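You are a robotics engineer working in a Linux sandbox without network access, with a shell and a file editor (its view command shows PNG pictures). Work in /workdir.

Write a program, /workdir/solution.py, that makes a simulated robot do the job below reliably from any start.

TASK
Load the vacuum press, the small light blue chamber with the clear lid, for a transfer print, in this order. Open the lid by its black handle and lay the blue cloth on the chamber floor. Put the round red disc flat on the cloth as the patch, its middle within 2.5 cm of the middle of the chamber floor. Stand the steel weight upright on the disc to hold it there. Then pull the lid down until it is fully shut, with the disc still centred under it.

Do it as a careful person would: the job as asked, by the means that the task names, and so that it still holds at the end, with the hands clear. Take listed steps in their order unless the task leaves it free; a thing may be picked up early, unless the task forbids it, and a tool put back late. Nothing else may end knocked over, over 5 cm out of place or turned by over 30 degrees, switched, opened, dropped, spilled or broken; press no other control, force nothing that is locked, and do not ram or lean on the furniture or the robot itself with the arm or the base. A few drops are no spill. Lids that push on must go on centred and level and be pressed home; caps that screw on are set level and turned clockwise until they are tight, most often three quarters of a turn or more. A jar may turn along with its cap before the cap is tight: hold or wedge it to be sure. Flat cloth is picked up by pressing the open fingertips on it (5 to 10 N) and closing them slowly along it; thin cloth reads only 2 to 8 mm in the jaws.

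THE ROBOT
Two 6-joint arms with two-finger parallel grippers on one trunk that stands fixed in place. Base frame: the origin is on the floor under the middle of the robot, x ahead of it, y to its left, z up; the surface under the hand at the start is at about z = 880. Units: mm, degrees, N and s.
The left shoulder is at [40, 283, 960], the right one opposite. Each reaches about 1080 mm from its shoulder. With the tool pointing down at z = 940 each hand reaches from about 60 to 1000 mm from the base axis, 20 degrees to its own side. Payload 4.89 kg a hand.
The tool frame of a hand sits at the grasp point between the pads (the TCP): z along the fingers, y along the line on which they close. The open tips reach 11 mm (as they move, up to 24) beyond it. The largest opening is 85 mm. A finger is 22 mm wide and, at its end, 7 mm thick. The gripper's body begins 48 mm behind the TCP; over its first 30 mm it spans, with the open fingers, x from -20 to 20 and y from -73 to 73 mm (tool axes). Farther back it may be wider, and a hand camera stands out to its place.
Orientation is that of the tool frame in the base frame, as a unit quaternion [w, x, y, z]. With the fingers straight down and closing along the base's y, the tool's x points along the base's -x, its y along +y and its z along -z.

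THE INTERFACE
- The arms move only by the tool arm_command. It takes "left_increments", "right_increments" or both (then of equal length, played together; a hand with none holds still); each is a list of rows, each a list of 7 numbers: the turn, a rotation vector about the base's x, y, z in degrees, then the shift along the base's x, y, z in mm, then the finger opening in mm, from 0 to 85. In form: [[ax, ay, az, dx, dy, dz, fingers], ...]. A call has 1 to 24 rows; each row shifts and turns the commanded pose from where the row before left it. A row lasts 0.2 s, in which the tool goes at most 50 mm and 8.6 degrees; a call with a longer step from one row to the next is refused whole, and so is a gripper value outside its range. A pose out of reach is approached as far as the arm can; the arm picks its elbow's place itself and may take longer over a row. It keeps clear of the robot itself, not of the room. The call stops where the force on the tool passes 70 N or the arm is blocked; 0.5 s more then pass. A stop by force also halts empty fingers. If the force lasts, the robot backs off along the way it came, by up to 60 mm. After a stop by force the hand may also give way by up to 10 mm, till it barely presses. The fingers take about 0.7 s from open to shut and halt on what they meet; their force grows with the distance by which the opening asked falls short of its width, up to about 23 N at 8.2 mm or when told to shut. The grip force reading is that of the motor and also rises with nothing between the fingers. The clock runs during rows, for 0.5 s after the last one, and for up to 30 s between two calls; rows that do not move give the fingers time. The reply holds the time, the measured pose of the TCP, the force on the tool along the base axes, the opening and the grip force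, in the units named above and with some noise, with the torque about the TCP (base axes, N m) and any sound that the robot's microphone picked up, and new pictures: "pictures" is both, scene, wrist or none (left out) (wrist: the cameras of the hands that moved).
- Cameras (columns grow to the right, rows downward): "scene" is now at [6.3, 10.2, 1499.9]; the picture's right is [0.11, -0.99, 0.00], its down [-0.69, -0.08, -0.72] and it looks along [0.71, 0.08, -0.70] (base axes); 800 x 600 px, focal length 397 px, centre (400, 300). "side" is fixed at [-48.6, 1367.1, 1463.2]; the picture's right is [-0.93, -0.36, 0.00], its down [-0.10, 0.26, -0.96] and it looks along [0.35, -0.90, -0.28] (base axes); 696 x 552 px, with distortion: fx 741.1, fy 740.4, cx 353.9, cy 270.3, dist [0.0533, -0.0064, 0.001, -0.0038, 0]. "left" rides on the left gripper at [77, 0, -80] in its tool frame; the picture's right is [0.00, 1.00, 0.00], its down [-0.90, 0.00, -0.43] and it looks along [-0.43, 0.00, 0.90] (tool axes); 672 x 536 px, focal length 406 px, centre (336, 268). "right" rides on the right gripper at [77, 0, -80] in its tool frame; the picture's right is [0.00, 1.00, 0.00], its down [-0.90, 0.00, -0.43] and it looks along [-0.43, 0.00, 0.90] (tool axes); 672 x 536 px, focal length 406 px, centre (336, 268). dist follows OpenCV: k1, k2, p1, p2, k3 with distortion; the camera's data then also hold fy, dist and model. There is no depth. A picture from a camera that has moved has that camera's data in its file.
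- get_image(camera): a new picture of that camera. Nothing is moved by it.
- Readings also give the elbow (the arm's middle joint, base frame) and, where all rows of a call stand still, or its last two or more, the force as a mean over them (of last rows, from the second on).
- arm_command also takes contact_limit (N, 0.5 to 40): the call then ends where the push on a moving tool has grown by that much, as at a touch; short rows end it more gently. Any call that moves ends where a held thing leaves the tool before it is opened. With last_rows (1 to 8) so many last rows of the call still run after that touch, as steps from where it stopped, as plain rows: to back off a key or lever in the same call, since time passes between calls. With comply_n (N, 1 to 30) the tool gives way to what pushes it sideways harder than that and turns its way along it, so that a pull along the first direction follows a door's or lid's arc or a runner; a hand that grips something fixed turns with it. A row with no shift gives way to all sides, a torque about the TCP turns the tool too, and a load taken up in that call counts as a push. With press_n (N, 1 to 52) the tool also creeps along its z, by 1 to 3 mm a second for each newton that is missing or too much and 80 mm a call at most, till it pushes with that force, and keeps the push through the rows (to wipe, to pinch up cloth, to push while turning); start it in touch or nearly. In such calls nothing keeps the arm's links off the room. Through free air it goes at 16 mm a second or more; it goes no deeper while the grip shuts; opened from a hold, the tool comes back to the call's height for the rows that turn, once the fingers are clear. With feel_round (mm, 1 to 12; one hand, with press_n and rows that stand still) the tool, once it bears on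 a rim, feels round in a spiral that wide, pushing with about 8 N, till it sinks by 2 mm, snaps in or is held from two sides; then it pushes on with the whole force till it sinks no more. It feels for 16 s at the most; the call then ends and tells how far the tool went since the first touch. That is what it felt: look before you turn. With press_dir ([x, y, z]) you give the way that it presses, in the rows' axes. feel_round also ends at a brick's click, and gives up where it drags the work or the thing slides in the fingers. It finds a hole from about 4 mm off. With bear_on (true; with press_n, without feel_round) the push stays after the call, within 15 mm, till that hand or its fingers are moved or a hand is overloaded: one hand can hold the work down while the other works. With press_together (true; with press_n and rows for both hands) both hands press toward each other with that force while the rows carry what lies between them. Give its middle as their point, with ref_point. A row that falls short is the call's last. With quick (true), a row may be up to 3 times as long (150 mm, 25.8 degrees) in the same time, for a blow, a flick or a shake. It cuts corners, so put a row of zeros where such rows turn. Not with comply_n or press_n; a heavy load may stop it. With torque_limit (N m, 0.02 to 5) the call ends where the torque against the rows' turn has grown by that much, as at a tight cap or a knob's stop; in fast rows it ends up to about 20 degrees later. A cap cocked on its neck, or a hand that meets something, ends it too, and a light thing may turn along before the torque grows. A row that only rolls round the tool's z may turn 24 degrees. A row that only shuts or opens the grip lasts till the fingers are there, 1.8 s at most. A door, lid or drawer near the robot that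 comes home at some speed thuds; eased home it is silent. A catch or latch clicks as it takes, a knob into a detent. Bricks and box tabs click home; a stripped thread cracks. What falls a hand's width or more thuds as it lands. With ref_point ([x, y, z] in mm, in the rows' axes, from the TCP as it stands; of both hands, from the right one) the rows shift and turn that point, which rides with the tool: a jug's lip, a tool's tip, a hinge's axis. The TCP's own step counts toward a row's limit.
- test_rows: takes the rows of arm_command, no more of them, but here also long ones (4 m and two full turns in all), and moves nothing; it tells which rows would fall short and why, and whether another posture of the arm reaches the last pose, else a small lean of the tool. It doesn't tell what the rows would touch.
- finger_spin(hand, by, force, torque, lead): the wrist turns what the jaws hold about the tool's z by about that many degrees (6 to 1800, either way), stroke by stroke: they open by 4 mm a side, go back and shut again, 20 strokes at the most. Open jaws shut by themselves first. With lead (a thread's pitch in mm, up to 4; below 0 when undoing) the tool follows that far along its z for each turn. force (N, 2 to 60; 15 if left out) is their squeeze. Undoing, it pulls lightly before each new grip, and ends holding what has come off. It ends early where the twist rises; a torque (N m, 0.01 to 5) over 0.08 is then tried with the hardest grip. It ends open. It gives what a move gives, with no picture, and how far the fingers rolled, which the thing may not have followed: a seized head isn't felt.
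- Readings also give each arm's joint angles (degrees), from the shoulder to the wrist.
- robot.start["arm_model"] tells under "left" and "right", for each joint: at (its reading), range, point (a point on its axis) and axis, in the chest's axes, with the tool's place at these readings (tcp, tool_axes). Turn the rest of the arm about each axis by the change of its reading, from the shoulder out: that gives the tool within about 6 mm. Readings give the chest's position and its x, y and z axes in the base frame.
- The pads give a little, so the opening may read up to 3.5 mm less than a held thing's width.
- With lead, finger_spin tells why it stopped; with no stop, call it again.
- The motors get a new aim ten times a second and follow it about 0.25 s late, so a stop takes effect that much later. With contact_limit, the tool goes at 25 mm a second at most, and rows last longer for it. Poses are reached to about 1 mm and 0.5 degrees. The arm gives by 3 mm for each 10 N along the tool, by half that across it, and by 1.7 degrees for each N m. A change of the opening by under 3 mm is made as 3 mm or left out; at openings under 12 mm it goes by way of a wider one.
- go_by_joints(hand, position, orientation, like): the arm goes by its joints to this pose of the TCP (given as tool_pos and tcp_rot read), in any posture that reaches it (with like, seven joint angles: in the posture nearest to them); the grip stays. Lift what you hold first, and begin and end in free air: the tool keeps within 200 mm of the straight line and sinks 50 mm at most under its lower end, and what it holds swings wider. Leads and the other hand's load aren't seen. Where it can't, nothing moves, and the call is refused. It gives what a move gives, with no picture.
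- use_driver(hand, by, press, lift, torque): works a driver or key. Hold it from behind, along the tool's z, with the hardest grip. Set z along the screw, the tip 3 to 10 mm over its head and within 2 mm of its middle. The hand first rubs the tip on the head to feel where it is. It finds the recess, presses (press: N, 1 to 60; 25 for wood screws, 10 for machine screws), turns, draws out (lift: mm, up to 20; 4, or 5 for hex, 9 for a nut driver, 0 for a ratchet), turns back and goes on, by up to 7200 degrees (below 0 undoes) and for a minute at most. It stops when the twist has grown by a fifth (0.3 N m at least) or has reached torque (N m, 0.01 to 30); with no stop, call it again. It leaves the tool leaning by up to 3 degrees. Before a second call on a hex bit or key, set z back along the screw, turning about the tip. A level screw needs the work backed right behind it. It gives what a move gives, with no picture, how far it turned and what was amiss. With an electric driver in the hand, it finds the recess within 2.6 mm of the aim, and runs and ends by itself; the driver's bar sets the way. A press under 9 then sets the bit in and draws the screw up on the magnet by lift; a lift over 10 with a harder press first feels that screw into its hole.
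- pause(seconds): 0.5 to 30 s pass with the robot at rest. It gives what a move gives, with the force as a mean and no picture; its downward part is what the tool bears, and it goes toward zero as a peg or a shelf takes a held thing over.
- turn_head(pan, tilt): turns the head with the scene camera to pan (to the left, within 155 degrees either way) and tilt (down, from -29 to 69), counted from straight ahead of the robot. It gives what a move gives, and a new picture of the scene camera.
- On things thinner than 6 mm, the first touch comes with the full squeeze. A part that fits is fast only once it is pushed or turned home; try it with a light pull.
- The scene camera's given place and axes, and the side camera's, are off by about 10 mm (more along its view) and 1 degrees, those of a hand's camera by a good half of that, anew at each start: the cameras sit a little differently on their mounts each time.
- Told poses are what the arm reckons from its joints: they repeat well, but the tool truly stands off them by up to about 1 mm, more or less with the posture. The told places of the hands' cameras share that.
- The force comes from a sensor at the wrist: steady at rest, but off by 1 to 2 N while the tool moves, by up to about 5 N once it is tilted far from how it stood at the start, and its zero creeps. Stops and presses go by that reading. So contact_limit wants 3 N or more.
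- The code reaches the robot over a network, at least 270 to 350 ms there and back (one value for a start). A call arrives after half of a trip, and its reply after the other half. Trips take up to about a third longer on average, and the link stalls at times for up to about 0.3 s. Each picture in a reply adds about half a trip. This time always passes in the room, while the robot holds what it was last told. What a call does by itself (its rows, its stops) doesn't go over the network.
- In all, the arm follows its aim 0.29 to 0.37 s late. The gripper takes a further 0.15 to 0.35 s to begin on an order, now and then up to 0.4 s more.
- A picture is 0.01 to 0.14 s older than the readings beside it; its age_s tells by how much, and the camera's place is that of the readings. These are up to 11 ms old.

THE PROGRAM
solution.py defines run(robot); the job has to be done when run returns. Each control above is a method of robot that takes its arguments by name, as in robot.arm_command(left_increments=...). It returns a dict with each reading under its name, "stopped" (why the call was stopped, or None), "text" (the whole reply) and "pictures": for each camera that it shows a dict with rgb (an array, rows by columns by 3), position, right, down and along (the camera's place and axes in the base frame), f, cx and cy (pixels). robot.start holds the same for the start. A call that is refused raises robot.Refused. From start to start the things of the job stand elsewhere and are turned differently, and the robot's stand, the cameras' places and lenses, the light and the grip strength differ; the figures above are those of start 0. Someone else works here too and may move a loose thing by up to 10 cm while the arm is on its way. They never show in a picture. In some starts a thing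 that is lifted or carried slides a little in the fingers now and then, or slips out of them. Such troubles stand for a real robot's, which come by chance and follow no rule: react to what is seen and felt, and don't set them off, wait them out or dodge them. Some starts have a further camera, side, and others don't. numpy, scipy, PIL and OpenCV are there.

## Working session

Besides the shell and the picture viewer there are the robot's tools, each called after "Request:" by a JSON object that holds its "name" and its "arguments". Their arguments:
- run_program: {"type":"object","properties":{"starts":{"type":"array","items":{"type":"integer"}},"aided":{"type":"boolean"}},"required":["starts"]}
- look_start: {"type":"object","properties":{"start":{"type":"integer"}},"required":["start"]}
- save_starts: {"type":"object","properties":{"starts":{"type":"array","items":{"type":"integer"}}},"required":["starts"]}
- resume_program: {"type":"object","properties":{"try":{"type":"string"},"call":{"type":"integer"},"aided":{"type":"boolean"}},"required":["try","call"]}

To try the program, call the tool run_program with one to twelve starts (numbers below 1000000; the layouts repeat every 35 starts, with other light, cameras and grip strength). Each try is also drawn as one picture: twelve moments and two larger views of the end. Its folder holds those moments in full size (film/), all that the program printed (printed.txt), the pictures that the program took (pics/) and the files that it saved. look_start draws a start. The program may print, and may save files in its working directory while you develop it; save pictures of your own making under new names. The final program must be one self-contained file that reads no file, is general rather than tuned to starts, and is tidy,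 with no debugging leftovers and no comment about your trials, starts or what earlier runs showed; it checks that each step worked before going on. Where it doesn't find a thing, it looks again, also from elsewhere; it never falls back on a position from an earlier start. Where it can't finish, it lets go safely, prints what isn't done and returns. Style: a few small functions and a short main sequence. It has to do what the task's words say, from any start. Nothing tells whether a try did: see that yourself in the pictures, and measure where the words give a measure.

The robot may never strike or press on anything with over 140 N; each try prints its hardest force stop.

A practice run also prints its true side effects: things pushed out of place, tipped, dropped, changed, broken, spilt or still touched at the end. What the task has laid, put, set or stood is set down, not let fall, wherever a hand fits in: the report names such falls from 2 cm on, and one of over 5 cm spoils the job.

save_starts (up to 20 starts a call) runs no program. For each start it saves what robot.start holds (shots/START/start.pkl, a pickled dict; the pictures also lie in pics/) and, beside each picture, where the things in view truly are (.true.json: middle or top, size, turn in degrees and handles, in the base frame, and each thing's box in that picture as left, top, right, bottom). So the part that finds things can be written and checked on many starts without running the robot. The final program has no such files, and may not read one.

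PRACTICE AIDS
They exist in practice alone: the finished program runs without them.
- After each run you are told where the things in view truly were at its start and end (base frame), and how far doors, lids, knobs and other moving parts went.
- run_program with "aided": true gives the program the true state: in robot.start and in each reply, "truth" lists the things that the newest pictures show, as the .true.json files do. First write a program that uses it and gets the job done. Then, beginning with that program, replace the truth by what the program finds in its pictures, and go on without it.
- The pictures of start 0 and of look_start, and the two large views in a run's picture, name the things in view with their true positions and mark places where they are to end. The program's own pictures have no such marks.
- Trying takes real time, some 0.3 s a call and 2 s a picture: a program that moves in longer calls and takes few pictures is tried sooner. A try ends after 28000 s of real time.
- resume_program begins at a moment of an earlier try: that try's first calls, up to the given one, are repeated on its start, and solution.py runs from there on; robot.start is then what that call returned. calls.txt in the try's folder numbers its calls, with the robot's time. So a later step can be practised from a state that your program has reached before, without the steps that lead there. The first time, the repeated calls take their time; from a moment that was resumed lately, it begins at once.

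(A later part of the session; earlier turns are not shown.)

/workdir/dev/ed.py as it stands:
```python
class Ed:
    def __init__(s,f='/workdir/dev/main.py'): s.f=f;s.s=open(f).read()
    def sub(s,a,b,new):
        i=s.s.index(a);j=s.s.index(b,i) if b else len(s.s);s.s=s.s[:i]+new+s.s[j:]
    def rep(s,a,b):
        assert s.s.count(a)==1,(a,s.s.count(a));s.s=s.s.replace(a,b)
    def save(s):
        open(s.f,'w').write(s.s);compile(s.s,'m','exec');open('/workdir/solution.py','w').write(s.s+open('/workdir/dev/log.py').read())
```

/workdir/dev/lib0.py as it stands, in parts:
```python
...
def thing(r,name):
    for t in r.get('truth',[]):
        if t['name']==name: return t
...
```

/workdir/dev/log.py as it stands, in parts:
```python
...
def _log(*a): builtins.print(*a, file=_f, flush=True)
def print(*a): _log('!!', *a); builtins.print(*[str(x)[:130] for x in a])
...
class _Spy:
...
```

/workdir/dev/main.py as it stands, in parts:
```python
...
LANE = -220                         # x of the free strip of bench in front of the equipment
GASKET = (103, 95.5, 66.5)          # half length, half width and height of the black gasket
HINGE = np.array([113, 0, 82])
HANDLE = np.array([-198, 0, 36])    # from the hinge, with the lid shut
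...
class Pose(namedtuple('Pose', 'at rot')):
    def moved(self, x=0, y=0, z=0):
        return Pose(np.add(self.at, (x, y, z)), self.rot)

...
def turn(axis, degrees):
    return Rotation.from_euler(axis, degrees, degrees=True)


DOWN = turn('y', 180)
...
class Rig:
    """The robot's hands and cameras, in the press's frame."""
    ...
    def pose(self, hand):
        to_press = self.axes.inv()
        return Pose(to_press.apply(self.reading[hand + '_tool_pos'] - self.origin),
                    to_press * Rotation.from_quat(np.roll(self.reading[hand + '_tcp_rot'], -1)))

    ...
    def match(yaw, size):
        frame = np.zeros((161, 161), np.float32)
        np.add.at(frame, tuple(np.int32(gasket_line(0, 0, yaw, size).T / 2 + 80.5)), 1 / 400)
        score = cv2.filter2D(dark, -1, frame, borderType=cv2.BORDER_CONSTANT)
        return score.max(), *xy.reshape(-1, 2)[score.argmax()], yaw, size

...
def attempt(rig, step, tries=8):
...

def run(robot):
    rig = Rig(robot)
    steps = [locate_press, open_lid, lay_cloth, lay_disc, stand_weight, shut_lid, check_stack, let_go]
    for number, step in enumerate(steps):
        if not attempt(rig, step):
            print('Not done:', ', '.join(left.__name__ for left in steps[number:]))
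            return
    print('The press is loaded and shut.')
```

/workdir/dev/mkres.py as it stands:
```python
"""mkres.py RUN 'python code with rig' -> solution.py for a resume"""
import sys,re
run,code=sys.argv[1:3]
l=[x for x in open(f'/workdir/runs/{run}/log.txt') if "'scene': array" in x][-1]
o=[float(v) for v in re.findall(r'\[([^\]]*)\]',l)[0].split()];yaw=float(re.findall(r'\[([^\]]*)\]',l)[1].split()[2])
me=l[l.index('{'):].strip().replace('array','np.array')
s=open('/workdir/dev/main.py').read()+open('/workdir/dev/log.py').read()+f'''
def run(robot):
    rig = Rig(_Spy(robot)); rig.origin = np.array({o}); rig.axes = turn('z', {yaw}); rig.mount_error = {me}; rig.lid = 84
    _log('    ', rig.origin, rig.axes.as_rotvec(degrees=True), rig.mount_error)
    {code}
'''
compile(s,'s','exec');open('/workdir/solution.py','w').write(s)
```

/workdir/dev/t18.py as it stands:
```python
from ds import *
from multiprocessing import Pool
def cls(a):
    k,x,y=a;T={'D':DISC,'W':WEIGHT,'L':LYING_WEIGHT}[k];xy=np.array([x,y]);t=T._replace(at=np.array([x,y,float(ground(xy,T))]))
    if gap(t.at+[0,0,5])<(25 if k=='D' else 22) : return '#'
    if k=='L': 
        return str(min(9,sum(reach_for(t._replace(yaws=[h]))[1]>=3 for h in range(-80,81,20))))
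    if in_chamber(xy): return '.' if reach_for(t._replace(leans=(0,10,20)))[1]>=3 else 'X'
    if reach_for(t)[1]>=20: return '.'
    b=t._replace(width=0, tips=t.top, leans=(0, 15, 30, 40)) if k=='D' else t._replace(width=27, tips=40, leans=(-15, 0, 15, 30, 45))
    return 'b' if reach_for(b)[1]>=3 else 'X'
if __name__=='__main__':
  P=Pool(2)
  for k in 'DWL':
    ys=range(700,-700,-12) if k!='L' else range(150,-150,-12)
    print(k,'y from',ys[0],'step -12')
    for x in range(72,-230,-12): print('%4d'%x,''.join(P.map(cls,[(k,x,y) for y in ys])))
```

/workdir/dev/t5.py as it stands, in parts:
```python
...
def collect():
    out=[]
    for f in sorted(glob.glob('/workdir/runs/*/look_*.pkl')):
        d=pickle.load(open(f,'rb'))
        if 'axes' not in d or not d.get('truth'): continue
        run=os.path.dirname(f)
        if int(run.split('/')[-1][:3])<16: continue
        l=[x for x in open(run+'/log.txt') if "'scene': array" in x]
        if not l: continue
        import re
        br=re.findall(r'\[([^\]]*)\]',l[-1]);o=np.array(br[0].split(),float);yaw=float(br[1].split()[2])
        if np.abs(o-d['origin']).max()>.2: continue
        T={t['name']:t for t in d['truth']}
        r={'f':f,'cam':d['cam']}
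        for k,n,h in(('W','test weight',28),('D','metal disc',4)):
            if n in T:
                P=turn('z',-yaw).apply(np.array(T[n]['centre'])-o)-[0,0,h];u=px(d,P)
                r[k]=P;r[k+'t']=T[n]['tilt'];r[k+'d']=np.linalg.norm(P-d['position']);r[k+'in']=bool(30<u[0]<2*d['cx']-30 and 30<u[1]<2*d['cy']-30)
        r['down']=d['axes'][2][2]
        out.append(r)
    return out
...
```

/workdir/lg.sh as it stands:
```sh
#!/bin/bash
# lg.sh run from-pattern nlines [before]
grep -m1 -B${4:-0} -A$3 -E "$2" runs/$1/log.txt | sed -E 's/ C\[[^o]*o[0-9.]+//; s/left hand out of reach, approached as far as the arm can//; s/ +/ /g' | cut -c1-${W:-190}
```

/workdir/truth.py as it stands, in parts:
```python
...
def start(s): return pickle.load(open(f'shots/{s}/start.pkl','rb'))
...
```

```bash
cd /workdir; cat > dev/mkres2.py <<'E'
"""mkres2.py RUN:CALL:firststep ... -> solution.py for several resumes"""
import sys,re
T=[]
for a in sys.argv[1:]:
    run,call,first=a.split(':')
    lines=open(f'/workdir/runs/{run}/log.txt').read().split('\n')
    l=[x for x in lines if "'scene': array" in x][-1]
    o=[float(v) for v in re.findall(r'\[([^\]]*)\]',l)[0].split()];yaw=float(re.findall(r'\[([^\]]*)\]',l)[1].split()[2])
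    me=l[l.index('{'):].strip().replace('array','np.array')
    c=[x for x in open(f'/workdir/runs/{run}/calls.txt') if re.match(rf'\s*{call}\b',x)][0];print(c[:150].strip())
    t=float(re.search(r'([\d.]+) s',c).group(1)) if re.search(r'([\d.]+) s',c) else float(re.findall(r'[\d.]+',c)[1])
    T.append(f'({t}, {o}, {yaw}, {me}, {first})');print(t)
s=open('/workdir/dev/main.py').read()+open('/workdir/dev/log.py').read()+f'''
def run(robot):
    t, o, yaw, me, first = min([{", ".join(T)}], key=lambda r: abs(r[0] - robot.start['t']))
    rig = Rig(_Spy(robot)); rig.origin = np.array(o); rig.axes = turn('z', yaw); rig.mount_error = me; rig.lid = 84
    _log('    ', rig.origin, rig.axes.as_rotvec(degrees=True), rig.mount_error); print(t, robot.start['t'])
    steps = [lay_disc, stand_weight, shut_lid, check_stack, let_go]
    for step in steps[steps.index(first):]:
        if not attempt(rig, step, 4): break
'''
compile(s,'s','exec');open('/workdir/solution.py','w').write(s)
E
head -5 runs/018_start5/calls.txt | cut -c1-200; W=160 ./lg.sh 023_start21 '== stand_weight' 40 | head -50; W=160 ./lg.sh 020_start8 '#70 ' 3 4;  W=160 ./lg.sh 023_start20 '#98 ' 3 4; W=160 ./lg.sh 018_start5 '#95 ' 3 4
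```

```text
1 1.2 s turn_head
2 1.7 s get_image
3 5.4 s arm_command
4 10.0 s arm_command
5 10.3 s get_image
== stand_weight
 #65 t177 l n16 [-231. 219.5 399.8] F[ 0.3 -0.8 0. ] w84.8/0.1 J[-20 -27 86 59 90 -20] 
 #67 img scene 
 see_round weight [-120. 294. -20.] {'score': 0.72}
 #68 t182 l n13 [-119.4 294.2 159.4] F[-0.1 -0.1 0. ] w84.8/0.1 J[-25 -16 116 100 90 -25] 
 #69 img left 
 see_round weight [-123. 293. -20.] {'score': 0.65}
 reach (45,) [-123. 293. 7.8] [-100. 0. -0.] 0
== bring_out
 reach (45,) [-143. 293. 7.8] [-100. 0. -0.] 17
 reach (45,) [-153. 293. 7.8] [-100. 0. -0.] 27
 reach (45,) [-163. 293. 7.8] [-100. 0. -0.] 37
 reach (27, (-15, 0, 15, 30, 45)) [-126.9 293. 45.2] [-96.6 0. -25.9] 25
 #70 t186 l n10 [-147.9 293.3 123.5] F[-0.1 -0.5 -0.2] w84.8/0.1 J[-33 -30 134 116 82 -32] 
 #71 t188 l n2 [-135.3 292.1 74.6] F[-0.1 -0.3 0. ] w48.8/0.1 J[-31 -24 138 127 82 -30] 
 #72 img left 
 see_round weight [-124. 293. -20.] {'score': 0.73}
 #73 t191 l n7 [-126.6 293.4 45.5] F[-0.1 -0.1 -0.2] w48.8/0.1 J[-30 -20 141 134 82 -30] conta=6 
 #74 t194 l n1 [-126.7 293.2 45.5] F[-0.8 -0.9 -0.3] w26.9/30.7 J[-30 -20 141 134 82 -30] 
 #75 t196 l n5 [-168.6 293. 54.9] F[ 0.7 -0.5 -5.4] w26.9/30.9 J[-35 -30 144 127 81 -34] 
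 #76 t198 l n9 [-168.1 293.4 45.6] F[ 0.3 -0.5 -3.3] w26.9/30.9 J[-35 -29 145 129 82 -34] conta=3 TOUCH 
 #77 t199 l n1 [-168.1 293.4 45.6] F[ 0. -0.6 -0.2] w41.1/0.0 J[-35 -28 145 129 82 -34] 
 #78 t201 l n4 [-186.3 292.8 113.4] F[ 0.2 -0.8 -0.4] w41.1/0.0 J[-38 -38 138 112 81 -36] 
 set_down 0.35317059222880687 
 #79 t204 l n11 [-230.3 220.4 399.7] F[ 0.3 -0.1 -0.5] w84.8/0.1 J[-20 -26 85 59 90 -21] 
 #81 img scene W[-163.1 293.2 8. ] t0
 see_round weight [-162. 294. -20.] {'score': 0.73}
 #82 t210 l n12 [-161.4 294. 160.1] F[-0.3 -0.6 0.2] w84.8/0.0 J[-28 -23 120 97 90 -28] 
 #83 img left 
 see_round weight [-164. 293. -20.] {'score': 0.66}
 reach (45, (0,)) [-164. 293. 7.8] [-100. 0. -0.] 38
 #84 t213 l n7 [-164.5 292.8 121.9] F[-0.1 0. 0.1] w84.8/0.0 J[-28 -23 126 103 90 -28] 
 #85 t215 l n2 [-163.7 293. 71.7] F[ 0. -0.7 0. ] w66.8/0.1 J[-28 -20 132 112 90 -28] 
 #86 img left W[-75.1 272.5 8. ] t0
 see_round weight [-77. 272. -20.] {'score': 0.75}
 #87 t217 l n2 [-164. 292.8 121.7] F[-0.1 -0.3 -0.2] w66.8/0.1 J[-28 -23 126 103 90 -28] 
!! stand_weight: the weight has been moved
== let_go
 #88 t221 l n12 [-230.2 220. 399.9] F[ 0.4 -0.2 0. ] w84.8/0.1 J[-20 -26 86 59 90 -20] 
== stand_weight
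 #90 img scene 
 #68 t172 r n12 [-25.4 0.5 110.2] F[-0.7 0.5 0.3] w18.0/2.2 J[40 36 61 97 90 40] stopped in row 10 (right hand): the held thing left the tool; the commanded pos
!! lay_disc: stopped in row 10 (right hand): the held thing left the tool; the commanded pose is now the measured one
== let_go
 #69 t173 r n1 [-24.5 0.2 110.5] F[-0.1 0.5 0.4] w0.0/20.7 J[40 36 61 97 90 40] 
 #70 t178 r n20 [-230.7 -399. 398.8] F[0.1 0.8 0.3] w85.1/0.1 J[ 9 -20 83 62 90 9] 
== lay_disc
 #72 img scene C[25.9 -8.7 5. ] [[-73, -89, 3], [-60, 89, 2], [65, 84, 3], [50, -89, 35]] top39.0 o0.71 D[-62.1 -9.7 5. ] t177
 see_round disc None {'score': 0.32}
 #96 t244 l n14 [-138.4 -0.5 133.6] F[0.4 0.7 0.3] w0.0/32.2 J[ 24 -1 107 106 90 24] stopped in row 8 (left hand): the held thing left the tool; the commanded p
!! stand_weight: stopped in row 8 (left hand): the held thing left the tool; the commanded pose is now the measured one
== let_go
 #97 t245 l n1 [-138.5 -0.4 133.6] F[0.4 0.9 0.3] w0.0/32.4 J[ 24 -1 107 106 90 24] 
 #98 t249 l n15 [-230.4 220.5 399.6] F[ 0.1 0.6 -0.1] w84.8/0.1 J[ -9 -25 85 60 90 -9] 
== stand_weight
 #100 img scene W[-207.3 -40.6 3. ] t90
 see_round weight None {'score': 0.37}
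 #91 t234 l n24 [ -2.1 -1.1 116. ] F[-0.6 -1.3 -4.9] w44.5/20.9 J[ 14 11 96 108 90 14] 
 #92 t235 l n2 [-2.5 -1.4 60. ] F[ 0.2 -1.1 -4.8] w44.5/20.5 J[ 14 14 102 116 90 14] 
 #93 t236 l n14 [-2. -1.3 58.5] F[-0.1 -0.6 -3.4] w44.5/20.7 J[ 14 14 102 116 90 14] conta=3 TOUCH 
 #94 t238 l n1 [-2. -1.4 58.6] F[-0.1 -0.1 0.2] w59.1/0.1 J[ 14 14 102 116 90 14] 
 #95 t240 l n4 [ -1.9 -1.6 127.9] F[ 0.4 -0.7 0.4] w59.1/0.0 J[ 14 11 95 106 90 14] 
 set_down 20.75 
== check_stack
 #96 t244 l n16 [-39.9 0.6 180.8] F[-1. -0.4 0.7] w85.2/0.1 J[15 5 94 99 90 15] 
```

```bash
cd /workdir; python dev/mkres2.py 023_start21:88:stand_weight 020_start8:70:lay_disc 023_start20:98:stand_weight 018_start5:95:stand_weight 024_start33:197:stand_weight
```

```text
88 220.7 s arm_command
220.7
70 178.4 s arm_command
178.4
98 249.2 s arm_command
249.2
95 239.8 s arm_command
239.8
197 476.3 s get_image
476.3
```

Request:
{"name": "resume_program", "arguments": {"try": "023_start21", "call": 88, "aided": true}}

```text
start 21: the program ran to its end; ended at 316 s after 36 calls; force stops 0; side effects: none; picture: runs/025_start21/film.png
truly, at the start (base frame, mm): vacuum chamber lid middle [566.0, 158.0, 975.0], turned to -0.0 degrees (shut 0.0, open 100.0); lens cloth middle [337.0, 162.0, 881.0], its own corners [[444.0, 66.0, 884.0], [436.0, 263.0, 881.0], [237.0, 255.0, 881.0], [246.0, 59.0, 882.0]], 100% lying open; vacuum chamber floor top [568.0, 158.0, 900.0], turned -90.0 degrees; metal disc middle [301.0, -120.0, 884.0], turned 157.0 degrees; test weight middle [446.0, 450.0, 908.0], turned 35.0 degrees; vent valve middle [568.0, -30.0, 1072.0], turned to 0.0 degrees (shut 0.0, open 90.0); vacuum pump switch middle [437.0, -30.0, 925.0], turned to 0.0 degrees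 (shut 0.0, open 90.0); curing oven door middle [462.0, -370.0, 1032.0], turned to 0.0 degrees (shut 0.0, open 115.0); parts bin middle [788.0, 310.0, 1500.0], turned -90.0 degrees
truly, at the end (base frame, mm): vacuum chamber lid middle [660.0, 158.0, 1095.0], turned to 82.9 degrees (shut 0.0, open 100.0); lens cloth middle [593.0, 150.0, 905.0], its own corners [[491.0, 69.0, 903.0], [507.0, 247.0, 906.0], [640.0, 242.0, 903.0], [619.0, 69.0, 936.0]], 73% lying open; vacuum chamber floor top [568.0, 158.0, 900.0], turned -90.0 degrees; metal disc middle [568.0, 158.0, 905.0], turned 153.0 degrees; test weight middle [493.0, 430.0, 908.0], turned 32.0 degrees; curing oven door middle [462.0, -370.0, 1032.0], turned to 0.0 degrees (shut 0.0, open 115.0); vent valve middle [568.0, -30.0, 1072.0], turned to 0.0 degrees (shut 0.0, open 90.0); oven temperature dial middle [437.0, -570.0, 1050.0], turned to 0.0 degrees (shut 0.0, open 120.0); torque arm middle [518.0, 599.0, 986.0], turned to -0.0 degrees (shut 0.0, open 25.0); vacuum pump switch middle [437.0, -30.0, 925.0], turned to 0.0 degrees (shut 0.0, open 90.0)
truly, parts that move: vacuum chamber lid turns from 0 (shut) to 100 (open) degrees: -0 at the start, -0 to 82.9 on the way, 82.9 at the end; vent valve turns from 0 (shut) to 90 (open) degrees: 0 at the start, 0 to 0 on the way, 0 at the end; vacuum pump switch turns from 0 (shut) to 90 (open) degrees: 0 at the start, 0 to 0 on the way, 0 at the end; curing oven door turns from 0 (shut) to 115 (open) degrees: 0 at the start, 0 to 0 on the way, 0 at the end; torque arm turns from 0 (shut) to 25 (open) degrees: -0 at the start, -0 to -0 on the way, -0 at the end; oven temperature dial turns from 0 (shut) to 120 (open) degrees: 0 at the start, 0 to 0 on the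 way, 0 at the end; torque checker zero button slides from 0 (shut) to 4 (open) mm: -0 at the start, -0 to -0 on the way, -0 at the end; torque checker power switch turns from 0 (shut) to 90 (open) degrees: -0 at the start, -0 to -0 on the way, -0 at the end
220.7 220.7
stand_weight: the left hand fell short
stand_weight: the left hand fell short
stand_weight: the left hand fell short
stand_weight: the left hand fell short
```

Request:
{"name": "resume_program", "arguments": {"try": "020_start8", "call": 70, "aided": true}}

```text
start 8: the program ran to its end; ended at 380 s after 83 calls; force stops 0; side effects: none; picture: runs/026_start8/film.png
truly, at the start (base frame, mm): vacuum chamber lid middle [566.0, 158.0, 975.0], turned to -0.0 degrees (shut 0.0, open 100.0); lens cloth middle [337.0, 162.0, 881.0], its own corners [[444.0, 66.0, 884.0], [436.0, 263.0, 881.0], [237.0, 255.0, 881.0], [246.0, 59.0, 882.0]], 100% lying open; vacuum chamber floor top [568.0, 158.0, 900.0], turned -90.0 degrees; metal disc middle [298.0, -174.0, 884.0], turned 104.0 degrees; test weight middle [255.0, 558.0, 908.0], turned -85.0 degrees; vent valve middle [568.0, -30.0, 1072.0], turned to 0.0 degrees (shut 0.0, open 90.0); curing oven door middle [462.0, -370.0, 1032.0], turned to 0.0 degrees (shut 0.0, open 115.0); vacuum pump switch middle [437.0, -30.0, 925.0], turned to 0.0 degrees (shut 0.0, open 90.0)
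truly, at the end (base frame, mm): vacuum chamber lid middle [566.0, 158.0, 975.0], turned to -0.0 degrees (shut 0.0, open 100.0); lens cloth middle [593.0, 149.0, 905.0], its own corners [[494.0, 69.0, 903.0], [507.0, 247.0, 902.0], [632.0, 242.0, 903.0], [617.0, 69.0, 935.0]], 71% lying open; vacuum chamber floor top [568.0, 158.0, 900.0], turned -90.0 degrees; metal disc middle [567.0, 158.0, 904.0], turned -63.0 degrees; test weight middle [568.0, 157.0, 936.0], turned -81.0 degrees; curing oven door middle [462.0, -370.0, 1032.0], turned to 0.0 degrees (shut 0.0, open 115.0); vent valve middle [568.0, -30.0, 1072.0], turned to 0.0 degrees (shut 0.0, open 90.0); oven temperature dial middle [437.0, -570.0, 1050.0], turned to 0.0 degrees (shut 0.0, open 120.0); torque arm middle [518.0, 599.0, 986.0], turned to -0.0 degrees (shut 0.0, open 25.0); vacuum pump switch middle [437.0, -30.0, 925.0], turned to 0.0 degrees (shut 0.0, open 90.0)
truly, parts that move: vacuum chamber lid turns from 0 (shut) to 100 (open) degrees: -0 at the start, -0 to 83 on the way, -0 at the end; vent valve turns from 0 (shut) to 90 (open) degrees: 0 at the start, 0 to 0 on the way, 0 at the end; curing oven door turns from 0 (shut) to 115 (open) degrees: 0 at the start, 0 to 0 on the way, 0 at the end; vacuum pump switch turns from 0 (shut) to 90 (open) degrees: 0 at the start, 0 to 0 on the way, 0 at the end; torque arm turns from 0 (shut) to 25 (open) degrees: -0 at the start, -0 to -0 on the way, -0 at the end; oven temperature dial turns from 0 (shut) to 120 (open) degrees: 0 at the start, 0 to 0 on the way, 0 at the end; torque checker zero button slides from 0 (shut) to 4 (open) mm: -0 at the start, -0 to -0 on the way, -0 at the end; torque checker power switch turns from 0 (shut)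 to 90 (open) degrees: -0 at the start, -0 to -0 on the way, -0 at the end
178.4 178.4
```

Request:
{"name": "resume_program", "arguments": {"try": "023_start20", "call": 98, "aided": true}}

```text
start 20: the program ran to its end; ended at 544 s after 110 calls; force stops 0; side effects: none; picture: runs/027_start20/film.png
truly, at the start (base frame, mm): vacuum chamber lid middle [566.0, 108.0, 975.0], turned to -0.0 degrees (shut 0.0, open 100.0); lens cloth middle [337.0, 112.0, 881.0], its own corners [[444.0, 16.0, 884.0], [436.0, 213.0, 881.0], [237.0, 205.0, 881.0], [246.0, 9.0, 882.0]], 100% lying open; vacuum chamber floor top [568.0, 108.0, 900.0], turned -90.0 degrees; metal disc middle [334.0, -110.0, 884.0], turned -135.0 degrees; test weight middle [411.0, 317.0, 908.0], turned -66.0 degrees; vent valve middle [568.0, -80.0, 1072.0], turned to 0.0 degrees (shut 0.0, open 90.0); vacuum pump switch middle [437.0, -80.0, 925.0], turned to 0.0 degrees (shut 0.0, open 90.0); curing oven door middle [462.0, -420.0, 1032.0], turned to 0.0 degrees (shut 0.0, open 115.0)
truly, at the end (base frame, mm): vacuum chamber lid middle [566.0, 108.0, 975.0], turned to -0.0 degrees (shut 0.0, open 100.0); lens cloth middle [601.0, 97.0, 906.0], its own corners [[498.0, 20.0, 903.0], [517.0, 197.0, 903.0], [635.0, 184.0, 902.0], [629.0, 20.0, 940.0]], 70% lying open; vacuum chamber floor top [568.0, 108.0, 900.0], turned -90.0 degrees; metal disc middle [567.0, 108.0, 904.0], turned -135.0 degrees; test weight middle [570.0, 108.0, 936.0], turned -63.0 degrees; curing oven door middle [462.0, -420.0, 1032.0], turned to 0.0 degrees (shut 0.0, open 115.0); vent valve middle [568.0, -80.0, 1072.0], turned to 0.0 degrees (shut 0.0, open 90.0); oven temperature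 dial middle [437.0, -620.0, 1050.0], turned to 0.0 degrees (shut 0.0, open 120.0); torque arm middle [518.0, 549.0, 986.0], turned to -0.0 degrees (shut 0.0, open 25.0); vacuum pump switch middle [437.0, -80.0, 925.0], turned to 0.0 degrees (shut 0.0, open 90.0)
truly, parts that move: vacuum chamber lid turns from 0 (shut) to 100 (open) degrees: -0 at the start, -0 to 85.3 on the way, -0 at the end; vent valve turns from 0 (shut) to 90 (open) degrees: 0 at the start, 0 to 0 on the way, 0 at the end; vacuum pump switch turns from 0 (shut) to 90 (open) degrees: 0 at the start, 0 to 0 on the way, 0 at the end; curing oven door turns from 0 (shut) to 115 (open) degrees: 0 at the start, 0 to 0 on the way, 0 at the end; torque arm turns from 0 (shut) to 25 (open) degrees: -0 at the start, -0 to -0 on the way, -0 at the end; oven temperature dial turns from 0 (shut) to 120 (open) degrees: 0 at the start, 0 to 0 on the way, 0 at the end; torque checker zero button slides from 0 (shut) to 4 (open) mm: -0 at the start, -0 to -0 on the way, -0 at the end; torque checker power switch turns from 0 (shut) to 90 (open) degrees: -0 at the start, -0 to -0 on the way, -0 at the end
249.2 249.2
stand_weight: stopped in row 4 (left hand): the held thing left the tool; the commanded pose is now the measured one
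```

Request:
{"name": "resume_program", "arguments": {"try": "018_start5", "call": 95, "aided": true}}

```text
start 5: the program ran to its end; ended at 504 s after 101 calls; force stops 0; side effects: none; picture: runs/028_start5/film.png
truly, at the start (base frame, mm): vacuum chamber lid middle [566.0, 157.0, 975.0], turned to -0.0 degrees (shut 0.0, open 100.0); lens cloth middle [337.0, 162.0, 881.0], its own corners [[444.0, 65.0, 884.0], [436.0, 263.0, 881.0], [237.0, 255.0, 881.0], [246.0, 59.0, 882.0]], 100% lying open; vacuum chamber floor top [568.0, 157.0, 900.0], turned -90.0 degrees; metal disc middle [406.0, -220.0, 884.0], turned 69.0 degrees; test weight middle [362.0, 494.0, 908.0], turned -139.0 degrees; vent valve middle [568.0, -30.0, 1072.0], turned to 0.0 degrees (shut 0.0, open 90.0); curing oven door middle [461.0, -370.0, 1032.0], turned to 0.0 degrees (shut 0.0, open 115.0); vacuum pump switch middle [437.0, -30.0, 925.0], turned to 0.0 degrees (shut 0.0, open 90.0)
truly, at the end (base frame, mm): vacuum chamber lid middle [566.0, 157.0, 975.0], turned to -0.0 degrees (shut 0.0, open 100.0); lens cloth middle [597.0, 150.0, 906.0], its own corners [[494.0, 72.0, 901.0], [509.0, 247.0, 906.0], [635.0, 238.0, 903.0], [625.0, 74.0, 938.0]], 73% lying open; vacuum chamber floor top [568.0, 157.0, 900.0], turned -90.0 degrees; metal disc middle [569.0, 157.0, 905.0], turned 65.0 degrees; test weight middle [570.0, 157.0, 937.0], turned -48.0 degrees; curing oven door middle [461.0, -370.0, 1032.0], turned to 0.0 degrees (shut 0.0, open 115.0); vent valve middle [568.0, -30.0, 1072.0], turned to 0.0 degrees (shut 0.0, open 90.0); torque arm middle [518.0, 599.0, 986.0], turned to -0.0 degrees (shut 0.0, open 25.0); oven temperature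 dial middle [437.0, -570.0, 1050.0], turned to 0.0 degrees (shut 0.0, open 120.0); vacuum pump switch middle [437.0, -30.0, 925.0], turned to 0.0 degrees (shut 0.0, open 90.0)
truly, parts that move: vacuum chamber lid turns from 0 (shut) to 100 (open) degrees: -0 at the start, -0 to 84 on the way, -0 at the end; vent valve turns from 0 (shut) to 90 (open) degrees: 0 at the start, 0 to 0 on the way, 0 at the end; curing oven door turns from 0 (shut) to 115 (open) degrees: 0 at the start, 0 to 0 on the way, 0 at the end; vacuum pump switch turns from 0 (shut) to 90 (open) degrees: 0 at the start, 0 to 0 on the way, 0 at the end; torque arm turns from 0 (shut) to 25 (open) degrees: -0 at the start, -0 to -0 on the way, -0 at the end; oven temperature dial turns from 0 (shut) to 120 (open) degrees: 0 at the start, 0 to 0 on the way, 0 at the end; torque checker zero button slides from 0 (shut) to 4 (open) mm: -0 at the start, -0 to -0 on the way, -0 at the end; torque checker power switch turns from 0 (shut) to 90 (open) degrees: -0 at the start, -0 to -0 on the way, -0 at the end
239.8 239.8
```

```bash
cd /workdir; W=200 ./lg.sh 025_start21 '== stand_weight' 24; echo; W=170 ./lg.sh 027_start20 '== stand_weight' 200 | grep -v -E 'img scene $|see None' | sed -n 1,75p
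```

```text
== stand_weight
 #1 t225 l n17 [-14.2 0.6 180. ] F[-0.2 -0.1 0.3] w84.8/0.0 J[14 7 92 99 90 14] 
 #2 img left lid 82.9 C[25.9 -7.2 5. ] [[-76, -89, 3], [-60, 89, 6], [73, 85, 3], [52, -88, 36]] top40.0 o0.73 F[0.9 0.7 0. ] D[0.9 0.7 5. ] t0 W[-75.1 272.4 8. ] t0
 see ('disc', False, array([1., 1., 1.]), 0) [np.float64(0.81)]
 #3 t230 l n17 [-231. 219.5 400.1] F[-0.3 -0.7 -0.4] w84.8/0.1 J[-20 -27 86 59 90 -20] 
 #5 img scene 
 see ('weight', False, array([-74., 274., -20.]), 0) [np.float64(0.72)]
 #6 t236 l n14 [-73.9 273.6 159.4] F[0.2 0. 0.5] w84.8/0.0 J[-20 -10 111 101 90 -20] 
 #7 img left 
 see ('weight', False, array([-76., 272., -20.]), 0) [np.float64(0.63), np.float64(0.39)]
== bring_out
 reach [-83. 270.1 44.2] [ 15. -45.] 21
 #8 t241 l n17 [-219.7 265.1 155.3] F[-0.2 -0.5 -0.6] w84.8/0.0 J[-38 -52 138 106 81 -29] [": row 9 (row 9: the arm would meet the robot's body; short by 2.0 mm and 5.0 degrees)"]
!! stand_weight: the left hand fell short
== let_go
 #9 t245 l n11 [-230.7 220.5 400.8] F[-0.2 -0.2 -0.1] w84.8/0.0 J[-20 -26 85 59 90 -20] 
== stand_weight
 #10 t249 l n17 [-14.3 -0.2 179.6] F[ 0. -0.6 -0.2] w84.8/0.0 J[14 7 91 99 90 14] 
 #11 img left 
 see ('disc', False, array([1., 1., 1.]), 0) [np.float64(0.81)]
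 #12 t254 l n17 [-230.6 219.6 400.2] F[ 0.2 -0.1 0.2] w84.8/0.0 J[-20 -27 86 59 90 -20] 
 #14 img scene 
 see ('weight', False, array([-74., 272., -20.]), 0) [np.float64(0.71)]
 #15 t260 l n14 [-74.4 272.5 160.5] F[-0.2 -0.3 0.4] w84.8/0.1 J[-19 -10 111 101 90 -20] 
 #16 img left 

== stand_weight
 #1 t254 l n17 [-14.4 -0.7 180.4] F[-0.3 0.5 0.4] w84.8/0.1 J[19 11 86 98 90 20] 
 #2 img left lid 85.3 C[ 29.8 -10.3 6. ] [[-74, -87, 3], [-54, 90, 3], [64, 77, 2], [57, -87, 40]] top45.0 o0.7 F[-3.2 0.8 0. ] D[-3.2 0.8 5. ] t0 W[-207.3 -40.5 3. ] t90
 see ('disc', False, array([-1., 0., 1.]), 0) [np.float64(0.83)]
 #3 t259 l n17 [-230.2 220.1 399.9] F[ 0. -0.4 -0.4] w84.8/0.1 J[ -8 -25 85 60 90 -9] 
 #10 t271 l n17 [-14. 0. 180.3] F[-0.1 0.9 0.2] w84.8/0.2 J[19 11 87 98 90 19] 
 #11 img left 
 see ('weight', False, array([-76., 48., 9.]), 0) [np.float64(0.46)]
 #12 img left 
 #13 t278 l n12 [-220.5 60.3 259.4] F[0.1 0.6 0. ] w84.8/0.1 J[ 21 -18 102 85 90 21] 
 #14 img left 
 #15 t281 l n10 [-219.9 299.9 260.4] F[-0.4 0.3 0.2] w84.8/0.1 J[-25 -32 110 78 90 -24] 
 #16 img left 
 see ('weight', False, array([-36., 36., 9.]), 0) [np.float64(0.51)]
 #17 t286 l n17 [-15.1 0.8 179.7] F[-0.1 0.7 0.3] w84.8/0.0 J[19 11 87 98 90 19] 
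 #18 img left 
 #19 t295 l n24 [ 19.8 329.6 259.3] F[-0.1 0.6 0.1] w84.8/0.2 J[-16 3 84 87 90 -16] 
 #20 img left 
 #21 t299 l n14 [-230. 220.3 400.2] F[-0.1 0.4 0.3] w84.8/0.1 J[ -9 -25 85 60 90 -8] 
 #22 t302 r n11 [-220.4 -199.5 258.9] F[ 0. -0.7 -0.5] w85.3/0.1 J[ 30 -10 97 87 90 31] 
 #23 img right 
 see ('weight', False, array([-220., -66., -20.]), 0) [np.float64(0.45)]
 #24 t306 r n11 [-230.1 -399.6 401.1] F[ 0.4 -0.2 -0.2] w85.3/0.1 J[ -2 -23 84 61 90 -2] 
 #25 t310 l n14 [-220.3 -65.4 160.6] F[0. 0.9 0.2] w84.8/0.1 J[ 36 -4 106 102 90 37] 
 #26 img left 
 see ('weight', True, array([-200., -31., -20.]), -120) [np.float64(0.29), np.float64(0.62)]
== tip_over
 reach [-201.1 -33. 15.9] [ 60. -15.] 27
 #27 t316 l n13 [-215.1 -57.5 119.7] F[-0.5 1.6 0.5] w84.8/0.0 J[ 42 2 107 105 104 103] 
 #28 t317 l n2 [-207.5 -44.2 63.8] F[-0.4 2.2 0.9] w66.8/0.0 J[ 41 4 114 114 105 102] 
 #29 t320 l n10 [-202.1 -33.4 15.9] F[-0.4 1.4 0.3] w66.8/0.2 J[ 39 7 119 123 105 100] conta=6 
 #30 t323 l n1 [-201.5 -33.7 16.2] F[-1.6 3.2 1.3] w44.3/39.3 J[ 39 7 118 123 105 100] 
 #31 t325 l n7 [-216.1 -21. 50.5] F[ 0. 0.7 -4.8] w44.3/40.0 J[ 38 4 114 109 102 129] 
 #32 t329 l n19 [-216.1 -21.6 16. ] F[-0.8 1.1 -2.4] w44.3/39.0 J[ 38 7 117 114 102 129] conta=3 TOUCH 
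 #33 t331 l n1 [-216. -21.4 16. ] F[-0.6 1.3 0.9] w59.2/0.1 J[ 38 7 117 114 102 128] 
 #34 t333 l n4 [-216.3 -39.1 83.8] F[-0.9 1.3 1.1] w59.2/0.1 J[ 39 4 108 103 101 130] 
 #35 t337 l n18 [-229.5 219.7 399.8] F[-0.1 0.6 0. ] w85.3/0.0 J[ -8 -25 85 60 90 -8] 
 #37 img scene W[-216.3 -30.4 2. ] t90
 see ('weight', True, array([-222., -20., -20.]), -90) [np.float64(0.65)]
 #38 t345 l n13 [-221.8 -20.3 160.1] F[-0.1 0.5 0.4] w85.3/0.1 J[ 31 -9 110 102 90 32] 
 #39 img left 
 see ('weight', True, array([-215., -20., -20.]), -90) [np.float64(0.65)]
 reach [-215. -25.6 15.7] [ 90. -40.] 24
 #40 t352 l n19 [-215.6 -93.9 99. ] F[-1.6 2.6 1.5] w85.3/0.0 J[ 50 22 85 74 114 147] 
 #41 t353 l n2 [-215.2 -66. 64.1] F[-1.2 3.1 0.9] w67.2/0.0 J[ 48 21 92 81 115 146] 
 #42 t357 l n13 [-214.8 -25.9 15.3] F[-1.2 2.8 1.3] w67.2/0.0 J[ 46 20 102 91 117 144] conta=6 
 #43 t360 l n1 [-214.9 -25.9 15.3] F[-1.3 2.4 0.9] w44.7/39.4 J[ 46 20 102 91 117 144] 
 #44 t361 l n13 [-215.3 -26.2 50.4] F[-1.1 1.7 1.1] w23.5/2.1 J[ 40 8 110 103 106 133] stopped in row 4 (left hand): the held thing left the tool; the commanded pose is n
!! stand_weight: stopped in row 4 (left hand): the held thing left the tool; the commanded pose is now the measured one
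== let_go
 #45 t362 l n1 [-215. -26.3 51.6] F[-0.9 1.7 3.9] w0.0/29.4 J[ 40 8 109 103 106 133] 
 #46 t367 l n20 [-231. 220.4 399.8] F[0.9 0.2 0.5] w85.3/0.0 J[ -9 -25 85 60 90 -9] 
== stand_weight
 #47 t372 l n17 [-14.1 0.6 179.5] F[-0.4 0.4 0.5] w85.3/0.0 J[19 11 87 98 90 19] 
 #48 img left W[-214.3 -24.5 3. ] t90
 see ('disc', False, array([-1., 0., 1.]), 0) [np.float64(0.84)]
 #49 t377 l n17 [-230. 219.5 400.3] F[ 0.5 0. -0.1] w85.3/0.2 J[ -8 -24 85 60 90 -8] 
 see ('weight', False, array([-222., -10., -20.]), 0) [np.float64(0.45)]
 #56 t388 l n13 [-221.8 -9.8 160. ] F[0.5 0.7 0.6] w85.3/0.1 J[ 30 -10 111 101 90 30] 
 #57 img left 
 see ('weight', True, array([-213., -15., -20.]), -90) [np.float64(0.38), np.float64(0.61)]
== tip_over
 reach [-213. -15. 13.8] [-90. 0.] 33
 #58 t395 l n17 [-213.4 -15.5 121.2] F[-0.2 0.9 -0.3] w85.3/0.1 J[ 30 -7 114 108 90 -60] 
 #59 t397 l n2 [-212.7 -14.7 62.3] F[-0.2 -0.1 -0.2] w67.2/0.0 J[ 30 -3 120 117 90 -60] 
 #60 t400 l n10 [-212.3 -15. 13.6] F[0.4 0. 0.2] w67.2/0.1 J[ 30 1 125 126 90 -59] conta=6 
 #61 t402 l n1 [-212.4 -14.8 13.2] F[0.4 1. 0.5] w44.3/39.0 J[ 30 1 125 126 90 -59] 
 #62 t404 l n4 [-215.1 -19.8 48.1] F[ 0.1 0.4 -5.5] w44.3/39.5 J[ 31 -2 122 120 90 -59] 
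 #63 t408 l n19 [-215.4 -20.2 13.2] F[ 0.4 -0.1 -3.3] w44.3/39.1 J[ 31 1 125 126 90 -59] conta=3 TOUCH 
 #64 t410 l n1 [-215.3 -20.2 13.3] F[0.4 0.3 0.3] w58.8/0.0 J[ 31 1 125 126 90 -59] 
 #65 t411 l n4 [-215.9 -19.8 83.5] F[0.4 0.4 0.3] w58.8/0.1 J[ 31 -5 119 114 90 -59] 
 #66 t416 l n18 [-229.2 219.6 398.8] F[1. 0.4 0. ] w84.8/0.1 J[ -8 -24 85 60 90 -8] 
 #68 img scene W[-215.3 -29.4 2. ] t90
 see ('weight', True, array([-234., -20., -20.]), -80) [np.float64(0.68)]
 #69 t423 l n13 [-233.8 -19.3 161.2] F[0.7 0.1 0.4] w84.8/0.2 J[ 32 -10 111 101 90 33] 
```

```bash
cd /workdir; python dev/mkres.py 023_start21 '
    def ok(hand, goal):
        a = rig.pose(hand); t = rig.axes.apply(np.degrees((goal.rot * a.rot.inv()).as_rotvec())); s = rig.axes.apply(np.subtract(goal.at, a.at))
        return robot.test_rows(**{hand + "_increments": [[*map(float, t), *map(float, s), 85]]})
    r = ok("left", Pose((-220, 265, 155), leaning(15, 45))); _log({k: v for k, v in r.items()})
    r = ok("left", Pose((-120, 265, 155), leaning(15, 15))); _log({k: v for k, v in r.items()}); good = r["text"]
    for hand, ys in (("left", (150, 270, 420)), ("right", (-150, -300, -420))):
      for y in ys:
        for lean in (15, 30, 45):
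            _log(hand, y, lean, *["z%d:" % z + "".join("X" if "short by" in ok(hand, Pose((x, y, z), leaning(0, lean)))["text"] else "." for x in range(-260, -100, 20)) for z in (10, 50, 100, 150)])
'
```

```text
(no output)
```

Request:
{"name": "resume_program", "arguments": {"try": "023_start21", "call": 88}}

```text
start 21: the program ran to its end; ended at 406 s after 578 calls; force stops 0; side effects: none; picture: runs/029_start21/film.png
truly, at the start (base frame, mm): vacuum chamber lid middle [566.0, 158.0, 975.0], turned to -0.0 degrees (shut 0.0, open 100.0); lens cloth middle [337.0, 162.0, 881.0], its own corners [[444.0, 66.0, 884.0], [436.0, 263.0, 881.0], [237.0, 255.0, 881.0], [246.0, 59.0, 882.0]], 100% lying open; vacuum chamber floor top [568.0, 158.0, 900.0], turned -90.0 degrees; metal disc middle [301.0, -120.0, 884.0], turned 157.0 degrees; test weight middle [446.0, 450.0, 908.0], turned 35.0 degrees; vent valve middle [568.0, -30.0, 1072.0], turned to 0.0 degrees (shut 0.0, open 90.0); vacuum pump switch middle [437.0, -30.0, 925.0], turned to 0.0 degrees (shut 0.0, open 90.0); curing oven door middle [462.0, -370.0, 1032.0], turned to 0.0 degrees (shut 0.0, open 115.0); parts bin middle [788.0, 310.0, 1500.0], turned -90.0 degrees
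truly, at the end (base frame, mm): vacuum chamber lid middle [660.0, 158.0, 1095.0], turned to 82.9 degrees (shut 0.0, open 100.0); lens cloth middle [593.0, 150.0, 905.0], its own corners [[491.0, 69.0, 903.0], [507.0, 247.0, 906.0], [640.0, 242.0, 903.0], [619.0, 69.0, 936.0]], 73% lying open; vacuum chamber floor top [568.0, 158.0, 900.0], turned -90.0 degrees; metal disc middle [568.0, 158.0, 905.0], turned 153.0 degrees; test weight middle [493.0, 430.0, 908.0], turned 32.0 degrees; curing oven door middle [462.0, -370.0, 1032.0], turned to 0.0 degrees (shut 0.0, open 115.0); vent valve middle [568.0, -30.0, 1072.0], turned to 0.0 degrees (shut 0.0, open 90.0); torque arm middle [518.0, 599.0, 986.0], turned to -0.0 degrees (shut 0.0, open 25.0); oven temperature dial middle [437.0, -570.0, 1050.0], turned to 0.0 degrees (shut 0.0, open 120.0); vacuum pump switch middle [437.0, -30.0, 925.0], turned to 0.0 degrees (shut 0.0, open 90.0)
truly, parts that move: vacuum chamber lid turns from 0 (shut) to 100 (open) degrees: -0 at the start, -0 to 82.9 on the way, 82.9 at the end; vent valve turns from 0 (shut) to 90 (open) degrees: 0 at the start, 0 to 0 on the way, 0 at the end; vacuum pump switch turns from 0 (shut) to 90 (open) degrees: 0 at the start, 0 to 0 on the way, 0 at the end; curing oven door turns from 0 (shut) to 115 (open) degrees: 0 at the start, 0 to 0 on the way, 0 at the end; oven temperature dial turns from 0 (shut) to 120 (open) degrees: 0 at the start, 0 to 0 on the way, 0 at the end; torque arm turns from 0 (shut) to 25 (open) degrees: -0 at the start, -0 to -0 on the way, -0 at the end
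```

```bash
cd /workdir; cat runs/029*/log.txt | cut -c1-900
```

```text
     [567.1 157.3 900. ] [ 0.   0.  -0.2] {'right': array([ 6.2,  1.6, -6.2]), 'scene': array([15.1, 15.4, -2.9]), 'left': array([1.9, 1.2, 4.2])}
{'stopped': None, 'text': "left hand would fall short: row 1 (row 1: the arm would meet the robot's body; short by 101.0 mm and 19.0 degrees; no clear posture reaches the last pose from here; it does with the tool turned by [5.0, 12.0, 8.0] degrees about the base axes)", 'left hand would fall short': "row 1 (row 1: the arm would meet the robot's body; short by 101.0 mm and 19.0 degrees; no clear posture reaches the last pose from here; it does with the tool turned by [5.0, 12.0, 8.0] degrees about the base axes)", 'pictures': {}}
{'stopped': None, 'text': 'every row is in reach', 'every row is in reach': '', 'pictures': {}}
left 150 15 z10:........ z50:........ z100:........ z150:........
left 150 30 z10:XXXX.... z50:X....... z100:........ z150:........
left 150 45 z10:XXXXXXXX z50:XXXXXXX. z100:XXXX.... z150:........
left 270 15 z10:X....... z50:XX...... z100:XX...... z150:XX......
left 270 30 z10:XXXXXX.. z50:XXXX.... z100:XXXX.... z150:XXXX....
left 270 45 z10:XXXXXXXX z50:XXXXXXXX z100:XXXXXX.. z150:XXXXXX..
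left 420 15 z10:........ z50:........ z100:........ z150:........
left 420 30 z10:X....... z50:........ z100:........ z150:........
left 420 45 z10:XXXXXX.. z50:XXXX.... z100:XXX..... z150:........
right -150 15 z10:........ z50:........ z100:........ z150:........
right -150 30 z10:........ z50:........ z100:........ z150:........
right -150 45 z10:........ z50:........ z100:........ z150:........
right -300 15 z10:........ z50:........ z100:........ z150:........
right -300 30 z10:........ z50:........ z100:........ z150:........
right -300 45 z10:........ z50:........ z100:........ z150:........
right -420 15 z10:........ z50:........ z100:........ z150:........
right -420 30 z10:XXX..... z50:........ z100:........ z150:........
right -420 45 z10:XXXXXX.. z50:XXXXX... z100:X....... z150:........
```

```bash
cd /workdir/dev; cat > e6.py <<'E'
from ed import Ed
e=Ed()
e.rep("leans=(-15, 0, 15, 30, 45))","leans=(-15, 0, 15, 30))")
e.rep("            return [up, up.moved(x=min(0, LANE - up.at[0]))]\n","            return [up, Pose(in_lane(up).at, leaning(yaw_and_lean(up)[0], 0))]\n")
e.rep('''def leaning(yaw, lean):
    return turn('z', yaw) * turn('y', -lean) * DOWN


''','')
e.rep('''OVER_CHAMBER = Pose((-15, 0, 180), DOWN)
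''','''OVER_CHAMBER = Pose((-15, 0, 180), DOWN)


def leaning(yaw, lean):
    return turn('z', yaw) * turn('y', -lean) * DOWN


def yaw_and_lean(pose):
    return (pose.rot * DOWN.inv()).as_euler('ZYX', degrees=True)[:2] * (1, -1)


def in_lane(pose):
    return pose.moved(x=min(0, LANE - pose.at[0]))
''')
e.rep("    yaw, pitch, _ = (pose.rot * DOWN.inv()).as_euler('ZYX', degrees=True)\n","    yaw, lean = yaw_and_lean(pose)\n")
e.rep("if thing.lying else 0, -pitch))","if thing.lying else 0, lean))")
e.rep("way = [lifted.moved(x=min(0, LANE - lifted.at[0]))]","way = [in_lane(lifted)]")
e.rep("            out = up.moved(x=min(0, LANE - up.at[0]))\n","            out = in_lane(up)\n")
e.save()
E
python e6.py; sed -i 's/(-15, 0, 15, 30, 45)/(-15, 0, 15, 30)/; s/for k in .DWL./for k in "W"/; s/range(700,-700,-12)/range(580,90,-10)/; s/range(72,-230,-12)/range(20,-200,-10)/' t18.py; python t18.py; cd ..;  python dev/mkres2.py 023_start21:88:stand_weight 024_start33:197:stand_weight 020_start11:86:stand_weight
```

```text
W y from 580 step -12
  20 #############XXbbbbbbbbbbbbbbbbbbbbb.....bbbbb###
  10 #############XXbbbbbbbbbbbbbbbbbbbbb...bbbbbbb###
   0 #############XXbbbbbbbbbbbbbbbbbbbbbb..bbbbbbb###
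 -10 #############XXbbbbbbbbbbbbbbbbbbbbbb..bbbbbbb###
 -20 #############XXbbbbbbbbbbbbbbbbbbbbbbb.bbbbbbb###
 -30 #############XXXXXXXXXXXXXXXXXbbbbbbbb.bbbbbbb###
 -40 #############XXXXXXXXXXXXXXXXXbbbbbbbbb.bbbbbb###
 -50 #############XXXXXXXXXXXXXXXXXbbbbbbbb..bbbbbb###
 -60 #############XXXXXXXXXXXXXXXXXbbbbbbbbb.bbbbbb###
 -70 #############XXXXbbbbbbbbbbbbbbbbbbbbb..bbbbbb###
 -80 #############XXbbbbbbbbbbbbbbbbbbbbbbb..bbbbbb###
 -90 #############XXbbbbbbbbbbbbbbbbbbbbbb...bbbbbb###
-100 #############Xbbbbbbbbbbbbbbbbbbbbbbb...bbbbbb###
-110 #############bbbbbbbbbbbbbbbbbbbbbbb.....bbbbb###
-120 ######XXbbbbbbbbbbbbbbbbbbbbbbbbbbbb.....bbbbb###
-130 ######bbbbbbbbbbbbbbbbbbbbbbbbbbbbb......bbbbbbb#
-140 ######bbbbbbbbbbbbbbbbbbbbbbbbbb..........bbbbbbb
-150 #####bbbbbbbbbb.............................bbbbb
-160 bbbbbbbbbbbbbb..............................bbbbb
-170 .............................................bbbb
-180 ................................................b
-190 .................................................
88 220.7 s arm_command
220.7
197 476.3 s get_image
476.3
86 217.3 s arm_command
217.3
```

Request:
{"name": "resume_program", "arguments": {"try": "023_start21", "call": 88, "aided": true}}

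```text
start 21: the program ran to its end; ended at 353 s after 48 calls; force stops 0; side effects: none; picture: runs/030_start21/film.png
truly, at the start (base frame, mm): vacuum chamber lid middle [566.0, 158.0, 975.0], turned to -0.0 degrees (shut 0.0, open 100.0); lens cloth middle [337.0, 162.0, 881.0], its own corners [[444.0, 66.0, 884.0], [436.0, 263.0, 881.0], [237.0, 255.0, 881.0], [246.0, 59.0, 882.0]], 100% lying open; vacuum chamber floor top [568.0, 158.0, 900.0], turned -90.0 degrees; metal disc middle [301.0, -120.0, 884.0], turned 157.0 degrees; test weight middle [446.0, 450.0, 908.0], turned 35.0 degrees; vent valve middle [568.0, -30.0, 1072.0], turned to 0.0 degrees (shut 0.0, open 90.0); vacuum pump switch middle [437.0, -30.0, 925.0], turned to 0.0 degrees (shut 0.0, open 90.0); curing oven door middle [462.0, -370.0, 1032.0], turned to 0.0 degrees (shut 0.0, open 115.0); parts bin middle [788.0, 310.0, 1500.0], turned -90.0 degrees
truly, at the end (base frame, mm): vacuum chamber lid middle [566.0, 158.0, 975.0], turned to -0.0 degrees (shut 0.0, open 100.0); lens cloth middle [593.0, 150.0, 905.0], its own corners [[491.0, 69.0, 903.0], [507.0, 247.0, 906.0], [640.0, 242.0, 903.0], [619.0, 69.0, 936.0]], 73% lying open; vacuum chamber floor top [568.0, 158.0, 900.0], turned -90.0 degrees; metal disc middle [568.0, 158.0, 905.0], turned 152.0 degrees; test weight middle [567.0, 160.0, 937.0], turned 31.0 degrees; curing oven door middle [462.0, -370.0, 1032.0], turned to 0.0 degrees (shut 0.0, open 115.0); vent valve middle [568.0, -30.0, 1072.0], turned to 0.0 degrees (shut 0.0, open 90.0); oven temperature dial middle [437.0, -570.0, 1050.0], turned to 0.0 degrees (shut 0.0, open 120.0); torque arm middle [518.0, 599.0, 986.0], turned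 to -0.0 degrees (shut 0.0, open 25.0); vacuum pump switch middle [437.0, -30.0, 925.0], turned to 0.0 degrees (shut 0.0, open 90.0)
truly, parts that move: vacuum chamber lid turns from 0 (shut) to 100 (open) degrees: -0 at the start, -0 to 83.2 on the way, -0 at the end; vent valve turns from 0 (shut) to 90 (open) degrees: 0 at the start, 0 to 0 on the way, 0 at the end; vacuum pump switch turns from 0 (shut) to 90 (open) degrees: 0 at the start, 0 to 0 on the way, 0 at the end; curing oven door turns from 0 (shut) to 115 (open) degrees: 0 at the start, 0 to 0 on the way, 0 at the end; oven temperature dial turns from 0 (shut) to 120 (open) degrees: 0 at the start, 0 to 0 on the way, 0 at the end; torque arm turns from 0 (shut) to 25 (open) degrees: -0 at the start, -0 to -0 on the way, -0 at the end; torque checker zero button slides from 0 (shut) to 4 (open) mm: -0 at the start, -0 to -0 on the way, -0 at the end; torque checker power switch turns from 0 (shut) to 90 (open) degrees: -0 at the start, -0 to -0 on the way, -0 at the end
220.7 220.7
```

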